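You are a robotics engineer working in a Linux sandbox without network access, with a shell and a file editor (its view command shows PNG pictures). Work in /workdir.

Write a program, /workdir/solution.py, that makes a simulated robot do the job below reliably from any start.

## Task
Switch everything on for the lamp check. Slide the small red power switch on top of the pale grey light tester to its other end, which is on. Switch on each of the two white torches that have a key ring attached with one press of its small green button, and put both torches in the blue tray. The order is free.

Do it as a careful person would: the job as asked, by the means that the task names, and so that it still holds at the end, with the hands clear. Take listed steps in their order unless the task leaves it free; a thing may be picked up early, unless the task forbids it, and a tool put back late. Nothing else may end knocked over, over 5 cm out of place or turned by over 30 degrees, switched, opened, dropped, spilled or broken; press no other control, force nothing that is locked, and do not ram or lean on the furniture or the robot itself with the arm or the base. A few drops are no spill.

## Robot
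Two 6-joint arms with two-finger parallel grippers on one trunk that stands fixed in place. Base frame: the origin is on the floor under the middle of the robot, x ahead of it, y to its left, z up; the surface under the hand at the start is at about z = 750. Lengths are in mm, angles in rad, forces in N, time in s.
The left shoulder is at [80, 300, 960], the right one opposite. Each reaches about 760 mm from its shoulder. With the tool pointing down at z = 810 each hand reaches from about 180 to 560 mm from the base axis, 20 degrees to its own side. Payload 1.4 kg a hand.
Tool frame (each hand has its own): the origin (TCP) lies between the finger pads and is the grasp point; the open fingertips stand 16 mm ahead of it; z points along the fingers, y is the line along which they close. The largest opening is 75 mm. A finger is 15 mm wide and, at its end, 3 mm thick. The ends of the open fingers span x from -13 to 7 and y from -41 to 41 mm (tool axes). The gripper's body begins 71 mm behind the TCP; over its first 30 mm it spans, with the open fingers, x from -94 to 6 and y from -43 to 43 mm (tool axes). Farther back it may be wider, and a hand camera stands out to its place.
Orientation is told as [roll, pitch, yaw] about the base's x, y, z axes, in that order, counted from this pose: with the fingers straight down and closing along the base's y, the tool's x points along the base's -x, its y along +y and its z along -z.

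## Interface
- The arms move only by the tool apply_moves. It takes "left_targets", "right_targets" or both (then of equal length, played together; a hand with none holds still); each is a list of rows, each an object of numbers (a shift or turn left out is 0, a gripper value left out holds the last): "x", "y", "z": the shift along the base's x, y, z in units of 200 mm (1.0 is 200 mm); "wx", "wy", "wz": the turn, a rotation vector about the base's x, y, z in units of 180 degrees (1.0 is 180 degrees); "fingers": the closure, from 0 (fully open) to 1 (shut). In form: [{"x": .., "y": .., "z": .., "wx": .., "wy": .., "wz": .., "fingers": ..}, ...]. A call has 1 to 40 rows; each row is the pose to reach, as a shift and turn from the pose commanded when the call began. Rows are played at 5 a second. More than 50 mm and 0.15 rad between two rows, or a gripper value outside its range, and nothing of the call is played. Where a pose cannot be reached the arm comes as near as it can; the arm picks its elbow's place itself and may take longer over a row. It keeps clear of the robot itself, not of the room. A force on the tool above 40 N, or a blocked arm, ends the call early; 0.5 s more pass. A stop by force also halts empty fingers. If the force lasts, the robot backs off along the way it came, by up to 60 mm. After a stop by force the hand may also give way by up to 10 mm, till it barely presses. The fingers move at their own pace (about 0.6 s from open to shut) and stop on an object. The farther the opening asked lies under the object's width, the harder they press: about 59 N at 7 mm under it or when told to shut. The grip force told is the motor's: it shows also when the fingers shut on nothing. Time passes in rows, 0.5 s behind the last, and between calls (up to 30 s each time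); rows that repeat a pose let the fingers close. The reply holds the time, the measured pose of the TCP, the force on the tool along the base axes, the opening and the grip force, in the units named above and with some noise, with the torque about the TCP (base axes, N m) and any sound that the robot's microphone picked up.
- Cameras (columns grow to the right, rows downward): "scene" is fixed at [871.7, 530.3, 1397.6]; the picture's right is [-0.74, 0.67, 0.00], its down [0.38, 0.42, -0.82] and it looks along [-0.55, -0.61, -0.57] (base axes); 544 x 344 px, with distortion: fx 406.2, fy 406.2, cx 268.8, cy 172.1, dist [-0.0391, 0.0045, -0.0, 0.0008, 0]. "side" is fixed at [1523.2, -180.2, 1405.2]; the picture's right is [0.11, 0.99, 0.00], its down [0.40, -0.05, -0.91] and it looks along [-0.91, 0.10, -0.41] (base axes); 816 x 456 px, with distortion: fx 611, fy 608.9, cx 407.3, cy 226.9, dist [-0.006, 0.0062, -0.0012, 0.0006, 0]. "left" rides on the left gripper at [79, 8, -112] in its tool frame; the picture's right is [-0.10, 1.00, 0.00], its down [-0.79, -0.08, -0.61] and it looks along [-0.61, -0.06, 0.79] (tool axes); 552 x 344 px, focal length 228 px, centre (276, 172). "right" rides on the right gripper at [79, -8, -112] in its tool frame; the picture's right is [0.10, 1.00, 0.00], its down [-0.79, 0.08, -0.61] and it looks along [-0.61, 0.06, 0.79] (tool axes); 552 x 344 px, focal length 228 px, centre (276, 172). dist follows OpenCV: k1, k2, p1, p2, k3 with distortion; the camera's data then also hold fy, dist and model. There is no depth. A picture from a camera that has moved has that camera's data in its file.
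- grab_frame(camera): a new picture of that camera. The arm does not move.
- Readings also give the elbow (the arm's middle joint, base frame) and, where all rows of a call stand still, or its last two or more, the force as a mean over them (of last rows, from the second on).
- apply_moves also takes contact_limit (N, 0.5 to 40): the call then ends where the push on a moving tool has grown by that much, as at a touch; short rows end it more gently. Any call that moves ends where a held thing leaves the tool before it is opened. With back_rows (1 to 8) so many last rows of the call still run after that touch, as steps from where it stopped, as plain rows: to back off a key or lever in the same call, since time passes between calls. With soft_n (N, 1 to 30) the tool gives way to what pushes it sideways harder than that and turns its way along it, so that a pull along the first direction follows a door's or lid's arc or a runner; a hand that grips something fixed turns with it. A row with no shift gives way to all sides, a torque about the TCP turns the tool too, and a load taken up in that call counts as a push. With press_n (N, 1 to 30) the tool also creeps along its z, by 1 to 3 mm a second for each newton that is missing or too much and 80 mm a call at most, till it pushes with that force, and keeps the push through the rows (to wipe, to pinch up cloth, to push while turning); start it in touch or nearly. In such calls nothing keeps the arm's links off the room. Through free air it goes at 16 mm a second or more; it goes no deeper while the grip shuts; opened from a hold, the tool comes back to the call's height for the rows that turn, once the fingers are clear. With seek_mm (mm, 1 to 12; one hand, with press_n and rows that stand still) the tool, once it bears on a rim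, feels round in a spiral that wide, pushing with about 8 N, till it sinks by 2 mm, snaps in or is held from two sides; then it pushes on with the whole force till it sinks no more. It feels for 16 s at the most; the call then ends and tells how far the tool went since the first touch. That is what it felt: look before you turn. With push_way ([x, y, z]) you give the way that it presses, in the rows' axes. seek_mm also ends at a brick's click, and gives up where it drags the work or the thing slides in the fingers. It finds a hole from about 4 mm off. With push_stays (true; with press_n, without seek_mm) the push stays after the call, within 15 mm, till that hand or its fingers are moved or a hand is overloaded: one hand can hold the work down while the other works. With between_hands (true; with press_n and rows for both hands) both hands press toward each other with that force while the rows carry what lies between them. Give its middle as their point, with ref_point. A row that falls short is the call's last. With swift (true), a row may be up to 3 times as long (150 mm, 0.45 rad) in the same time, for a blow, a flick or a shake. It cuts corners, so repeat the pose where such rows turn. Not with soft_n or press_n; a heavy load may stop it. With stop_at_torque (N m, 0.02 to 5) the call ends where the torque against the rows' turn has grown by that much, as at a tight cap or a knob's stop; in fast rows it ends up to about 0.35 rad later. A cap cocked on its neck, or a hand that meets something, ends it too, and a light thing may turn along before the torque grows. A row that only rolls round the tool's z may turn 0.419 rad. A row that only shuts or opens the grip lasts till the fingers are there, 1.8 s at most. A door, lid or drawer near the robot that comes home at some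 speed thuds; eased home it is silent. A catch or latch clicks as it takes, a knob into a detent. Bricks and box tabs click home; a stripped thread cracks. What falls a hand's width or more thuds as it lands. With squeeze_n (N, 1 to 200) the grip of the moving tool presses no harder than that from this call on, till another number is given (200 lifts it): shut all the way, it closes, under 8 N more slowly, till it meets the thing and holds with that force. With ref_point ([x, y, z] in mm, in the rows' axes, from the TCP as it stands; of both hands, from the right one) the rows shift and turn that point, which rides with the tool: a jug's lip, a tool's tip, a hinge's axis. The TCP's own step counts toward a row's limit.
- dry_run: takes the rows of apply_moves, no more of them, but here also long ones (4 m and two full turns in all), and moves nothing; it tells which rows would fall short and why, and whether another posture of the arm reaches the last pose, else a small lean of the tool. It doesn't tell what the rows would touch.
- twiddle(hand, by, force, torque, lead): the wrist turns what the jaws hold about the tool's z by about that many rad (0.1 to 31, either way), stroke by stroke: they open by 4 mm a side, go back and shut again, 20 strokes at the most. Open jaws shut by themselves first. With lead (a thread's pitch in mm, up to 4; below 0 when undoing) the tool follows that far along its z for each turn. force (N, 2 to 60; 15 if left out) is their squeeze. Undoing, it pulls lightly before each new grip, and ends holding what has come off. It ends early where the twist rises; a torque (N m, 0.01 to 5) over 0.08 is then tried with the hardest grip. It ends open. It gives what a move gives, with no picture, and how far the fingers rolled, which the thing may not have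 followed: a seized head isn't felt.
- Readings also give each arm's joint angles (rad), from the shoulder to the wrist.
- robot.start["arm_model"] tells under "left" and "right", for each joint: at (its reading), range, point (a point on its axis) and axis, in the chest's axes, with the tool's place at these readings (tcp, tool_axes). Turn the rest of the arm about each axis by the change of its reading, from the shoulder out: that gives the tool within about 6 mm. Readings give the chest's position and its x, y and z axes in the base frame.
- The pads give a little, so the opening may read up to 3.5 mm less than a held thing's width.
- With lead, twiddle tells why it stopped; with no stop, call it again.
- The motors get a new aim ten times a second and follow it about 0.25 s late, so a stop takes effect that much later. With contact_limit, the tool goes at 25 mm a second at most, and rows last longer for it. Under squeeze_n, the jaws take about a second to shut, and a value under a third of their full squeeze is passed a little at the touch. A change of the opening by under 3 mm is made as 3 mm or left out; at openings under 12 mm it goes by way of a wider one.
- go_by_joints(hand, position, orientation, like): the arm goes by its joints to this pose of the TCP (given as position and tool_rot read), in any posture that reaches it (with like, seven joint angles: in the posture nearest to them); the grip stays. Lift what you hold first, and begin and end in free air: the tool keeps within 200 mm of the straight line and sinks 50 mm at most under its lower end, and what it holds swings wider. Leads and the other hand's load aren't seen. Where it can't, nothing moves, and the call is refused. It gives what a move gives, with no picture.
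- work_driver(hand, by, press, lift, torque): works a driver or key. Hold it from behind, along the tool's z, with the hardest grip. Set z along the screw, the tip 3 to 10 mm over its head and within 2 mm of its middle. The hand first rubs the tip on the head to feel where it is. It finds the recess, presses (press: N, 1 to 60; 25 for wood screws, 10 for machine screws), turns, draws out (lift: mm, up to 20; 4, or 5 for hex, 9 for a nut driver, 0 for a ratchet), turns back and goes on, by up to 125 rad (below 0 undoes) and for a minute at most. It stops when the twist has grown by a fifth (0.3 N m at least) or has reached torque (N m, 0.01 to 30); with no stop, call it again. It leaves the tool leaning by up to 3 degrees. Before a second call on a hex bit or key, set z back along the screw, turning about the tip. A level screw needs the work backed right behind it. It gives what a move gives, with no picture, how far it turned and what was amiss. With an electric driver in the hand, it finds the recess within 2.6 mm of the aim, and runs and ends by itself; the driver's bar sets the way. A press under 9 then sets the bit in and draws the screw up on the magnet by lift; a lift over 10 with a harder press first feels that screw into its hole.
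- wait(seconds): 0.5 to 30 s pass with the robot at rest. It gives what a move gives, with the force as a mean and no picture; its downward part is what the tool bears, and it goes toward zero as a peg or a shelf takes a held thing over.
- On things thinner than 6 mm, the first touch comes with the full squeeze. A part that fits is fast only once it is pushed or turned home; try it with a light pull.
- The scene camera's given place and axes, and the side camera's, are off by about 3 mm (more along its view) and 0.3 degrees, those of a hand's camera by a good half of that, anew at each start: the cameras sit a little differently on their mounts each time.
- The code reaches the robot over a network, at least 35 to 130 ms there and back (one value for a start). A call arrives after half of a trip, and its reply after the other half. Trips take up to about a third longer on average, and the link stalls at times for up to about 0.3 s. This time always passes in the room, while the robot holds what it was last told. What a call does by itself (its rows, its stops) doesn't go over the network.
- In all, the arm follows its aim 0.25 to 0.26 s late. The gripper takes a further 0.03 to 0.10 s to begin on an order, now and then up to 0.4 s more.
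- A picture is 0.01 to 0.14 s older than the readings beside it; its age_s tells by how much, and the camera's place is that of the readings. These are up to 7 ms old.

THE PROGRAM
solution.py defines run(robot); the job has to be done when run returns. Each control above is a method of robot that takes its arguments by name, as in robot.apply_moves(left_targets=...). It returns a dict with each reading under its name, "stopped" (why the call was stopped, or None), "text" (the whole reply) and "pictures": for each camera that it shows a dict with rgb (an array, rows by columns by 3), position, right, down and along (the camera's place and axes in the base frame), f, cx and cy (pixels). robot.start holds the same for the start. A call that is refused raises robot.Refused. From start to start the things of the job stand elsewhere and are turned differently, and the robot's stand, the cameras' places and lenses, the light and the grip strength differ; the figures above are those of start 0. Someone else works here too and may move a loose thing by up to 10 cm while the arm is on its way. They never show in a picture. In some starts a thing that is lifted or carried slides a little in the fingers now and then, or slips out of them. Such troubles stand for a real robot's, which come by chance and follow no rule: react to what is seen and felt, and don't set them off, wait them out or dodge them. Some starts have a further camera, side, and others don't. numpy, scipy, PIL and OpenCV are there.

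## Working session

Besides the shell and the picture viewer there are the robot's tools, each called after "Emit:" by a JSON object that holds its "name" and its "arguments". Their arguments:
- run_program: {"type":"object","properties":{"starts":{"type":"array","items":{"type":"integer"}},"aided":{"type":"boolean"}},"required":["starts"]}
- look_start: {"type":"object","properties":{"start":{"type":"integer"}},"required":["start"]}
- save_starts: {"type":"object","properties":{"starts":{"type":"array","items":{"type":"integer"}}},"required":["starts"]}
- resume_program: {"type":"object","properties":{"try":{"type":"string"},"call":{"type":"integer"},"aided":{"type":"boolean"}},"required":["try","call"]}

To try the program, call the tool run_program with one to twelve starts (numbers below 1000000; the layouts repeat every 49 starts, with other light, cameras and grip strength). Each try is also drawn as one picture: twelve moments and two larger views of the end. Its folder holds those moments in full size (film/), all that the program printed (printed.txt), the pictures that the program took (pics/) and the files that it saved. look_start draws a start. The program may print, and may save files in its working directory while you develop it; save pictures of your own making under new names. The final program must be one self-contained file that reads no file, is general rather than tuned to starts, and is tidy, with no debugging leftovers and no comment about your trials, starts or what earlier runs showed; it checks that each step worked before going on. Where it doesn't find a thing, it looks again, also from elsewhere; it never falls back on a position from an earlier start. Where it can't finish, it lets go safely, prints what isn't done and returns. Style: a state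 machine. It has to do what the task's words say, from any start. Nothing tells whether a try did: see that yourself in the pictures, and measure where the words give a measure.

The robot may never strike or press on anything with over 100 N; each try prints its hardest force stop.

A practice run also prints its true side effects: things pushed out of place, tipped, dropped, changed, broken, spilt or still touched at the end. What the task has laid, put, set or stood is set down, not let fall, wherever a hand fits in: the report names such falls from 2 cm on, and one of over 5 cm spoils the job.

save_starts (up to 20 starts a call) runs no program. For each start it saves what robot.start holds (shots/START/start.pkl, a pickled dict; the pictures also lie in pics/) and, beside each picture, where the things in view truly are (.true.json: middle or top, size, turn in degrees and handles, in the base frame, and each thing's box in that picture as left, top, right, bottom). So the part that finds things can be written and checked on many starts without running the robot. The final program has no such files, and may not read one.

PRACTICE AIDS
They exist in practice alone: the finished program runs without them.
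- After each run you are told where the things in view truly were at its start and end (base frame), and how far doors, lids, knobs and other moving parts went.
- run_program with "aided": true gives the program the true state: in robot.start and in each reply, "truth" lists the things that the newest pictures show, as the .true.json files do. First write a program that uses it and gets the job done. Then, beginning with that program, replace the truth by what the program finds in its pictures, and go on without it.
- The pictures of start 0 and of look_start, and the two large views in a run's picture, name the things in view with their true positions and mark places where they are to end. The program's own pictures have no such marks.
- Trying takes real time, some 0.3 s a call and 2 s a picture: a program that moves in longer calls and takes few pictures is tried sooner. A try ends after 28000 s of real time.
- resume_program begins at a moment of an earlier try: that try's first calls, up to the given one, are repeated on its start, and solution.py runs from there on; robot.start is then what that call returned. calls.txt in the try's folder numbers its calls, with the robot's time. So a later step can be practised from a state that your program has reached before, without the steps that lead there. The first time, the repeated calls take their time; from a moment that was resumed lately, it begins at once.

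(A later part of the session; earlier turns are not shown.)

```bash
cd /workdir && cp /tmp/final.py solution.py && cp solution.py solution_047.py && sed -n 1,520p solution.py
```

```text
"""Lamp check: slides the tester's switch on, lights the two torches with key rings and lays them in the blue tray.

The joint readings are too rough for this, so each hand picture is located on the bench's print, and the things are
found by fitting their outlines. A torch is lit by squeezing its button against its other flank; where no hand can do
that, it is first laid on a better spot, and where no hand can take it, it is first nudged into the open. The states
are the methods of `Job`:

    survey -> choose -> slide | press | nudge | pick -> carry -> set_down -> choose ... -> survey -> choose -> finish

A step that fails its check leads to `recover` and from there to a new survey.
"""
import contextlib
import copy
import math

import cv2
import numpy as np
from scipy.ndimage import maximum_filter1d
from scipy.optimize import least_squares
from scipy.spatial.transform import Rotation

# ---------------------------------------------------------------- geometry (mm, rad)

BENCH_Z = 750.0
UP = np.array([0.0, 0.0, 1.0])
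TOOL_DOWN = np.diag([-1.0, 1.0, -1.0])
SIDE = {"left": 1, "right": -1}
rad = math.radians


def euler(order, *angles):
    """Rotation matrices from angles, which may be arrays."""
    angles = np.stack(np.broadcast_arrays(*angles), -1)
    matrices = Rotation.from_euler(order, angles.reshape(-1, len(order))).as_matrix()
    return matrices.reshape(angles.shape[:-1] + (3, 3))


def rot_z(a):
    return euler("z", a)


def tool_axes(yaw, pitch=0.0, roll=0.0):
    """Fingers down, camera behind; pitch leans the fingers forward, roll to the left."""
    return euler("ZXY", yaw, roll, -pitch) @ TOOL_DOWN


def to_rotvec(R):
    return Rotation.from_matrix(R).as_rotvec()


def from_rotvec(v):
    return Rotation.from_rotvec(v).as_matrix()


def turned(R, v):
    return (R @ np.asarray(v, float)[..., None])[..., 0]


def norm(v):
    return np.linalg.norm(v, axis=-1)


def dot(a, b):
    return (a * b).sum(-1)


def wrap(a):
    return (a + math.pi) % (2 * math.pi) - math.pi


def heading(a):
    return np.stack([np.cos(a), np.sin(a), np.zeros_like(a)], -1)


def combinations(*values):
    """One flat array per list of values, which together run through all their combinations."""
    return [a.ravel() for a in np.meshgrid(*values, indexing="ij")]


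def polyline(corners, spacing):
    corners = np.asarray(corners, float)
    pieces = [np.linspace(a, b, math.ceil(norm(b - a) / spacing), endpoint=False)
              for a, b in zip(corners, corners[1:])]
    return np.vstack(pieces + [corners[-1:]])


def plane_grid(x0, y0, rows, cols, step, z):
    xs, ys = np.meshgrid(x0 + step * np.arange(rows), y0 + step * np.arange(cols), indexing="ij")
    return np.stack([xs, ys, np.full_like(xs, z, float)], -1)


def bench_grid(step):
    """Points in the bench's plane, over all that the hands reach and their cameras see from there."""
    return plane_grid(-30, -840, round(900 / step), round(1680 / step), step, BENCH_Z)


def blur(a, sigma):
    return cv2.GaussianBlur(np.asarray(a, np.float32), (0, 0), sigma)


def grow(mask, pixels):
    disc = cv2.getStructuringElement(cv2.MORPH_ELLIPSE, (2 * pixels + 1,) * 2)
    return cv2.dilate(mask.astype(np.uint8), disc) > 0


def sample(image, uv):
    """Values of an image at an array (a, b, 2) of pixel positions."""
    uv = uv.astype(np.float32)
    return cv2.remap(image, uv[..., 0], uv[..., 1], cv2.INTER_LINEAR)


# ---------------------------------------------------------------- arm kinematics

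UPPER_ARM, FOREARM, ELBOW_BEND, WRIST, HAND, HAND_OFFSET = 264.0, 252.3, 0.240, 73.9, 166.5, 44.0
JOINT_LOW = np.array([-1.9, -0.5, 0.55, -1.3, -1.25, -1.88])
JOINT_HIGH = np.array([1.9, 1.85, 2.75, 1.36, 1.25, 1.88])
# The trunk: the upper front corner of the beam that bears the arms, and the radius of the shoulders on it.
BEAM_CORNER, SHOULDER_RADIUS = np.array([162.0, 430.0, 859.0]), 58.0
# The hand as balls round its camera, body and fingers: tool x, y, z and radius.
HAND_BALLS = np.array([[85.0, 0, -124, 27], [-67, -18, -67, 56], [-67, 18, -67, 56], [-13, -40, -50, 36],
                       [-13, 40, -50, 36], [-3, -35, 6, 21], [-3, 35, 6, 21]])


def shoulder(hand):
    return np.array([60.0, 300.0 * SIDE[hand], 960.0])


def inverse(hand, p, R):
    """Joint angles for tool poses; for one out of reach, those of the nearest pose."""
    w = p - HAND * R[..., 2] - HAND_OFFSET * R[..., 0] - shoulder(hand)
    azimuth = np.arctan2(w[..., 1], w[..., 0])
    out, across = heading(azimuth), heading(azimuth + math.pi / 2)
    pitch = np.arctan2(dot(R[..., 2], out), R[..., 2, 2]) % (2 * math.pi)
    r, z = dot(w, out) - 20 - WRIST * np.sin(pitch), w[..., 2] - WRIST * np.cos(pitch)
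    c = np.clip((r * r + z * z - UPPER_ARM ** 2 - FOREARM ** 2) / (2 * UPPER_ARM * FOREARM), -1, 0.97)
    elbow = np.arccos(c)
    lift = np.arctan2(r, z) - np.arctan2(FOREARM * np.sin(elbow), UPPER_ARM + FOREARM * c)
    lean = np.arcsin(np.clip(dot(R[..., 2], across), -1, 1))
    roll = np.arctan2(dot(R[..., 0], across), dot(R[..., 1], across))
    return np.stack([azimuth, lift, elbow + ELBOW_BEND, pitch - lift - elbow - ELBOW_BEND, lean, roll], -1)


def forward(hand, q):
    azimuth, lift, elbow, wrist, lean, roll = np.moveaxis(q, -1, 0)
    links = (UPPER_ARM, lift), (FOREARM, lift + elbow - ELBOW_BEND), (WRIST, lift + elbow + wrist)
    r, z = 20 + sum(n * np.sin(a) for n, a in links), sum(n * np.cos(a) for n, a in links)
    R = euler("ZYX", azimuth, lift + elbow + wrist, -lean) @ rot_z(roll)
    p = shoulder(hand) + r[..., None] * heading(azimuth) + z[..., None] * UP
    return p + HAND * R[..., 2] + HAND_OFFSET * R[..., 0], R


def joint_margin(hand, p, R):
    """How far poses are inside the joint ranges (rad); negative outside."""
    q = inverse(hand, p, R)
    return np.minimum(q - JOINT_LOW, JOINT_HIGH - q).min(-1)


def trunk_room(p, R):
    """How far the whole hand stays from the robot's trunk, at these poses and above them."""
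    middles = np.abs(p[..., None, :] + HAND_BALLS[:, :3] @ np.swapaxes(R, -1, -2))
    outside = middles - BEAM_CORNER
    beam = norm(np.maximum(outside, 0)) + np.minimum(outside.max(-1), 0)
    shoulders = norm(middles[..., :2] - shoulder("left")[:2]) - SHOULDER_RADIUS
    return (np.minimum(beam, shoulders) - HAND_BALLS[:, 3]).min(-1)


def clear_of_trunk(p, R):
    """The positions, moved away from the line between the shoulders as far as the hand needs."""
    away = (p - np.clip(p, shoulder("right"), shoulder("left"))) * [1, 1, 0]
    for _ in range(3):
        p = p - (np.minimum(trunk_room(p, R), 0) / norm(away))[..., None] * away
    return p


# ---------------------------------------------------------------- cameras

class View:
    """A picture with its camera.

    `hidden` marks the pixels that the own gripper covers; `located` tells whether the bench's print confirmed the pose.
    """

    def __init__(self, picture):
        self.rgb = np.asarray(picture["rgb"])
        self.c = np.array(picture["position"], float)
        axes = np.array([picture["right"], picture["down"], picture["along"]], float).T
        self.R = Rotation.from_matrix(axes).as_matrix()
        self.f = np.array([picture["f"], picture.get("fy", picture["f"])], float)
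        self.centre = np.array([picture["cx"], picture["cy"]], float) - 0.5
        self.dist = np.array(picture.get("dist", [0.0] * 5), float)
        self.hidden = np.zeros(self.rgb.shape[:2], bool)
        self.features, self.located = {}, False

    def feature(self, colour):
        if colour not in self.features:
            self.features[colour] = blur(colour(self), 0.6)
        return self.features[colour]

    def placed(self, c, R):
        view = copy.copy(self)
        view.c, view.R = c, R
        return view

    def project(self, points):
        q = (np.asarray(points, float) - self.c) @ self.R
        depth = np.maximum(q[..., 2], 1.0)
        x, y = q[..., 0] / depth, q[..., 1] / depth
        if self.dist.any():
            k1, k2, p1, p2, k3 = self.dist
            r = np.minimum(x * x + y * y, 2.0)
            x, y = x * k + 2 * p1 * x * y + p2 * (r + 2 * x * x), y * k + p1 * (r + 2 * y * y) + 2 * p2 * x * y
        return np.stack([x, y], -1) * self.f + self.centre

    def shows(self, uv, border=1):
        """Whether pixels lie in the picture and clear of the gripper."""
        rows, cols = self.hidden.shape
        u, v = uv[..., 0], uv[..., 1]
        inside = (u >= border) & (u <= cols - 1 - border) & (v >= border) & (v <= rows - 1 - border)
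        return inside & ~self.hidden[np.clip(v, 0, rows - 1).round().astype(int),
                                     np.clip(u, 0, cols - 1).round().astype(int)]

    def pixel_size(self, points):
        """Millimetres of a level surface per pixel at these points."""
        d = np.asarray(points, float) - self.c
        return np.sqrt(np.maximum(d @ self.R[:, 2], 1) ** 3 / np.maximum(-d[..., 2], 1)) / self.f[0]


# ---------------------------------------------------------------- camera pose from the bench's print

class BenchMap:
    """A top view of the print on the bench, built from the pictures of this run.

    The joint readings place a hand camera only roughly; matching its picture with
    this map gives its true pose.
    """

    STEP = 1.5

    def __init__(self):
        self.grid = bench_grid(self.STEP)
        self.total = np.zeros(self.grid.shape[:2], np.float32)
        self.weight = np.zeros_like(self.total)

    def _window(self, view):
        """The part of the map that a view can show sharply."""
        reach = 2.2 * (view.c[2] - BENCH_Z)
        middle = view.c[:2] + 0.6 * reach * view.R[:2, 2]
        lo = np.maximum((middle - reach - self.grid[0, 0, :2]) / self.STEP, 0).astype(int)
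        hi = np.maximum((middle + reach - self.grid[0, 0, :2]) / self.STEP, 1).astype(int)
        return slice(lo[0], hi[0]), slice(lo[1], hi[1])

    def _flatten(self, view, grid):
        """The print's contrast on the grid, and where it is seen."""
        rgb = blur(view.rgb, 0.5)
        r, g, b = np.moveaxis(rgb, -1, 0)
        things = (rgb.min(2) > 165) | (b > 1.6 * r + 15) | (g > 1.2 * np.maximum(r, b) + 5) | (r > 2 * g + 10)
        uv = view.project(grid)
        ray = grid - view.c
        seen = view.shows(uv) & (sample(grow(things, 2).astype(np.float32), uv) < 0.01)
        seen &= -ray[..., 2] > 0.33 * np.linalg.norm(ray, axis=-1)
        ink = sample((r - b) / (rgb.mean(2) + 40), uv)
        wide = 15 / self.STEP
        return (ink - blur(ink * seen, wide) / (blur(seen, wide) + 1e-3)) * seen, seen

    def add(self, view):
        window = self._window(view)
        ink, seen = self._flatten(view, self.grid[window])
        weight = seen / (view.pixel_size(self.grid[window]) ** 2 + 2)
        # Things off the bench's plane would blur the map: a view counts where it agrees with it.
        old, new = blur(self.total[window] / (self.weight[window] + 1e-6), 1.5), blur(ink, 1.5)
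        agreement = blur(old * new, 8) / np.sqrt(blur(old * old, 8) * blur(new * new, 8) + 1e-8)
        weight *= np.where(self.weight[window] > 0, np.clip(agreement / 0.4 - 1, 0.15, 1) ** 2, 1)
        self.total[window] += weight * ink
        self.weight[window] += weight

    def _matches(self, view, half, radius, sigma):
        """Pairs of bench points: where the view puts a patch, and where the map has it."""
        window = self._window(view)
        grid, known = self.grid[window], self.weight[window] > 0
        ink, seen = self._flatten(view, grid)
        ink = blur(ink, sigma / self.STEP)
        reference = blur(self.total[window] / (self.weight[window] + 1e-6), sigma / self.STEP)
        h, r = int(half / self.STEP), math.ceil(radius / self.STEP)
        offsets = np.arange(-h, h)
        here, there = [], []
        for i in range(h + r, ink.shape[0] - h - r, h):
            for j in range(h + r, ink.shape[1] - h - r, h):
                box = slice(i - h, i + h), slice(j - h, j + h)
                patch = ink[box]
                if seen[box].mean() < 0.65 or known[box].mean() < 0.6 or patch.std() < 0.008:
                    continue
                fit = cv2.matchTemplate(reference[i - h - r:i + h + r, j - h - r:j + h + r], patch,
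                                        cv2.TM_CCOEFF_NORMED)
                _, best, _, (b, a) = cv2.minMaxLoc(fit)
                if best < 0.5 or min(a, b) == 0 or max(a, b) == 2 * r:
                    continue
                shift = [k - r + 0.5 * (lo - hi) / (lo + hi - 2 * best - 1e-9)
                         for k, lo, hi in ((a, fit[a - 1, b], fit[a + 1, b]), (b, fit[a, b - 1], fit[a, b + 1]))]
                energy = patch * patch / (patch * patch).sum()
                middle = grid[i, j] + self.STEP * np.array([energy.sum(1) @ offsets, energy.sum(0) @ offsets, 0])
                here.append(middle)
                there.append(middle + self.STEP * np.array(shift + [0]))
        return np.array(here), np.array(there)

    def locate(self, view, spread=(8.0, 0.06), search=36):
        """The view at its true pose, or None. spread: the given pose's error (mm, rad)."""
        start, x = view, np.zeros(6)
        scale = np.repeat(spread, 3)
        rng = np.random.default_rng(0)

        def pose(x):
            return start.c + x[:3] * scale[:3], from_rotvec(x[3:] * scale[3:]) @ start.R

        for half, radius, sigma, tolerance in ((36, search, 3.0, 4.0), (27, 9, 2.0, 2.0), (21, 4, 1.5, 1.5)):
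            here, there = self._matches(view, half, radius, sigma)
            if len(here) < 8:
                return None
            rays = (here - view.c) @ view.R
            size = np.maximum(view.pixel_size(here), 1)[:, None] ** 0.5

            def misses(x):
                c, R = pose(x)
                d = rays @ R.T
                return (c + d * ((BENCH_Z - c[2]) / np.minimum(d[:, 2:], -1)) - there)[:, :2] / size

            if radius == search:
                e0 = misses(x)
                J = np.stack([(misses(x + 0.1 * e) - e0) / 0.1 for e in np.eye(6)], -1)
                picks = rng.integers(len(here), size=(400, 4))
                A, y = J[picks].reshape(400, 8, 6), e0[picks].reshape(400, 8, 1)
                trials = -np.linalg.solve(A.swapaxes(1, 2) @ A + np.eye(6), A.swapaxes(1, 2) @ y)[..., 0]
                errors = np.linalg.norm(e0 + np.einsum("nij,tj->tni", J, trials), axis=-1)
                x = trials[np.argmax((errors < tolerance).sum(1) - 0.1 * (trials ** 2).sum(1))]
            x = least_squares(lambda x: np.r_[misses(x).ravel(), 0.3 * x], x, loss="cauchy",
                              f_scale=tolerance / 2).x
            view = start.placed(*pose(x))
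        good = np.linalg.norm(misses(x), axis=1) < 1.0
        if good.sum() < max(15, 0.45 * len(good)) or np.linalg.eigvalsh(np.cov(here[good, :2].T))[0] < 20 ** 2:
            return None
        view.located = True
        return view


# ---------------------------------------------------------------- the gripper in its own camera

FULL_OPENING = 75.0
# Edges of a finger as the hand camera sees them: tool x, distance outward from the pad, tool z.
FINGER_INNER = np.array([[4.4, -0.1, 14.7], [-5.1, 0.0, 15.0], [-12.6, 0.3, 7.7], [-20.1, 0.5, -0.3],
                         [-27.1, 0.8, -9.6], [-33.1, 1.2, -16.3]])
FINGER_OUTER = np.array([[5.4, 4.0, 11.7], [4.4, 5.5, 7.7], [3.9, 6.8, 2.7], [3.9, 7.7, -2.3],
                         [5.2, 7.8, -9.0], [7.4, 9.4, -19.9], [7.9, 12.0, -27.3], [8.5, 15.7, -37.8]])
FINGER_ROOT = np.array([[9.0, 24.0, -55.0], [9.0, 0.0, -55.0], [-50.0, 2.0, -45.0], [-50.0, 24.0, -55.0]])


def finger(edge, sign, opening):
    return (edge + [0, opening / 2, 0]) * [1, sign, 1]


class Mount:
    """Where a hand's camera sits in the tool frame, refined from the fingers' outline."""

    SHIFTS = np.arange(-12, 12.01, 0.25)

    def __init__(self, hand):
        s = SIDE[hand]
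        self.nominal = np.array([79.0, 8.0 * s, -112.0])
        self.c = self.nominal
        axes = [[-0.0975 * s, 0.9952, 0], [-0.7869, -0.077 * s, -0.6122], [-0.6093, -0.0597 * s, 0.7907]]
        self.R = Rotation.from_matrix(np.array(axes).T).as_matrix()
        self.evidence = []

    def learn(self, view):
        """Takes in a picture with the fingers fully open."""
        view = view.placed(self.nominal, self.R)
        points, normals = [], []
        for sign in (-1, 1):
            for edge, outward in ((FINGER_INNER, -sign), (FINGER_OUTER, sign)):
                corners = finger(edge, sign, FULL_OPENING)
                for a, b in zip(corners, corners[1:]):
                    du, dv = view.project(b) - view.project(a)
                    points += [a + (b - a) * t for t in (0.125, 0.375, 0.625, 0.875)]
                    normals += [np.array([dv, -du]) * np.sign(dv) * outward / math.hypot(du, dv)] * 4
        points, normals = np.array(points), np.array(normals)
        uv = view.project(points)
        colours = sample(blur(np.sqrt(view.rgb.astype(np.float32)), 0.7),
                         uv[:, None] + normals[:, None] * self.SHIFTS[:, None])
        step = np.linalg.norm(np.roll(colours, -3, 1) - np.roll(colours, 3, 1), axis=2)
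        step[:, :3] = step[:, -3:] = 0
        edge = np.maximum(step - np.maximum.reduce([np.roll(step, k, 1) for k in (12, 16, 20)]), 0)
        self.evidence.append(edge / (edge.max(1, keepdims=True) + 0.5))
        edge, rows = np.mean(self.evidence, 0), np.arange(len(points))
        J = np.stack([((view.placed(self.nominal + e, self.R).project(points) - uv) * normals).sum(1)
                      for e in np.eye(3)])
        best = np.zeros(3)
        for span, pitch in ((5.0, 0.5), (0.8, 0.1)):
            line = np.arange(-span, span + 0.01, pitch)
            trials = best + np.stack(np.meshgrid(line, line, line), -1).reshape(-1, 3)
            k = np.clip((trials @ J - self.SHIFTS[0]) / 0.25, 0, len(self.SHIFTS) - 1.01)
            i = k.astype(int)
            score = (edge[rows, i] * (i + 1 - k) + edge[rows, i + 1] * (k - i)).mean(1)
            best = trials[np.argmax(score - 0.0005 * (trials ** 2).sum(1))]
        self.c = self.nominal + best

    def view(self, picture, p, R, opening):
        """The picture as taken from the tool pose (p, R)."""
        view = View(picture).placed(self.c, self.R)
        hidden = np.zeros(view.hidden.shape, np.uint8)
        for sign in (-1, 1):
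            corners = view.project(finger(np.vstack([FINGER_INNER, FINGER_OUTER, FINGER_ROOT]), sign, opening))
            cv2.fillConvexPoly(hidden, cv2.convexHull(corners.round().astype(np.int32)), 1)
        body = [[x, y, z] for x, z in ((5, -58), (-40, -100)) for y in (-opening / 2 - 24, opening / 2 + 24)]
        cv2.fillConvexPoly(hidden, cv2.convexHull(view.project(body).round().astype(np.int32)), 1)
        view.hidden = grow(hidden, 2)
        return view.placed(p + R @ self.c, R @ self.R)

    def tool_pose(self, view):
        R = view.R @ self.R.T
        return view.c - R @ self.c, R


# ---------------------------------------------------------------- the things and how they look

def paleness(view):
    light = view.rgb.min(2).astype(np.float32)
    uv = view.project(WORK_AREA)
    bench = sample(light, uv)[view.shows(uv)]
    dark = np.clip(np.percentile(bench, 20), 40, 75) if len(bench) else 55
    return np.clip((np.sqrt(light / dark) - 1.05) / 0.85, 0, 1) * np.clip(1.3 - 1.6 * blueness(view), 0, 1)


def blueness(view):
    r, g, b = np.moveaxis(view.rgb.astype(np.float32), -1, 0)
    return np.clip((b - (r + g) / 2 - 20) / 55, 0, 1)


def redness(view):
    r, g, b = np.moveaxis(view.rgb.astype(np.float32), -1, 0)
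    return np.clip((r - np.maximum(g, b) - 10) / 100, 0, 1)


def silhouette(rings_uv, shape):
    mask = np.zeros(shape, np.uint8)
    for pair in zip(rings_uv, rings_uv[1:]):
        cv2.fillConvexPoly(mask, cv2.convexHull((np.vstack(pair) * 16).astype(np.int32)), 1, shift=4)
    return mask


def rectangle(x0, x1, half_width, z, corner=1.0):
    """Eighty points round a level rectangle with rounded corners."""
    points = []
    corners = [(x1 - corner, half_width - corner), (x0 + corner, half_width - corner),
               (x0 + corner, corner - half_width), (x1 - corner, corner - half_width)]
    for i, (a, b) in enumerate(zip(corners, corners[1:] + corners[:1])):
        angles = (i + np.r_[0.33, 0.67, np.ones(18)]) * math.pi / 2
        middles = np.vstack([a, a, np.linspace(a, b, 18)])
        points.append(np.c_[middles, np.full(20, z)] + corner * heading(angles))
    return np.vstack(points)


class Shape:
    """A solid given by a row of cross-sections, and the colour in which it stands out."""

    def __init__(self, rings, colour, coarse=np.s_[:, ::2]):
        self.rings, self.colour = np.array(rings), colour
        self.coarse = self.rings[coarse]
        self.radius = norm(self.rings[..., :2]).max()
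        self.middle = (self.rings[..., 2].min() + self.rings[..., 2].max()) / 2

    def search(self, view, near, radius):
        """Poses near a point at which the silhouette matches the picture, best first."""
        step, half = self.radius / 22, 44
        n = half + math.ceil(radius / step)
        middle = near + self.middle * UP
        grid = plane_grid(near[0] - n * step, near[1] - n * step, 2 * n + 1, 2 * n + 1, step, middle[2])
        uv = view.project(grid)
        image = np.where(view.shows(uv), sample(view.feature(self.colour), uv), 0.4).astype(np.float32)
        ray = middle - view.c
        found = []
        for yaw in np.radians(np.arange(0, 360, 10)):
            rays = Thing(self, near, yaw).place(self.coarse) - view.c
            flat = rays * (ray[2] / np.minimum(rays[..., 2:], -1)) - ray
            inside = silhouette(flat[..., 1::-1] / step + half, (2 * half + 1,) * 2) > 0
            rim = grow(inside, 4) & ~inside
            template = inside / max(inside.sum(), 1) - rim / max(rim.sum(), 1)
            _, best, _, (j, i) = cv2.minMaxLoc(cv2.matchTemplate(image, template.astype(np.float32), cv2.TM_CCORR))
            found.append((best, Thing(self, grid[i + half, j + half] - self.middle * UP, yaw)))
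        return [thing for score, thing in sorted(found, key=lambda item: -item[0]) if score > 0.15]

    def match(self, view, near, radius):
        """The best fitting pose near a point, and the best one facing the other way."""
        found = self.search(view, near, radius)
        reverse = [t for t in found if abs(wrap(t.yaw - found[0].yaw)) > 2 and norm(t.p - found[0].p) < 20]
        widest = 0.18 * self.radius / view.pixel_size(near)
        searches = [pixels for pixels in (24, 14) if pixels < 1.4 * widest] + [7, 4, 2]
        return sorted((t.track([view], searches) for t in found[:1] + reverse[:1]), key=lambda t: -t.fit)


class Thing:
    """A shape at a place on a level surface; `fit` is the share of its outline last confirmed."""

    def __init__(self, shape, p, yaw, fit=0.0):
        self.shape, self.p, self.yaw, self.fit = shape, np.array(p, float), yaw, fit

    def place(self, points):
        return np.asarray(points, float) @ rot_z(self.yaw).T + self.p

    def local(self, points):
        return (points - self.p) @ rot_z(self.yaw)

    def shifted(self, d):
        return Thing(self.shape, self.p + [d[0], d[1], 0], self.yaw + d[2] / self.shape.radius)

    def outline(self, view):
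        """The shape's points that lie on its outline in this view, and the outline's normals."""
        uv = view.project(self.place(self.shape.rings))
        # For the points far outside the picture, their ring's most central one stands in.
        out = norm(uv - view.centre)
        uv = np.where((out > 600)[..., None], uv[np.arange(len(uv)), out.argmin(1)][:, None], uv)
        scale = min(4.0, 700 / np.ptp(uv, axis=(0, 1)).max())
```

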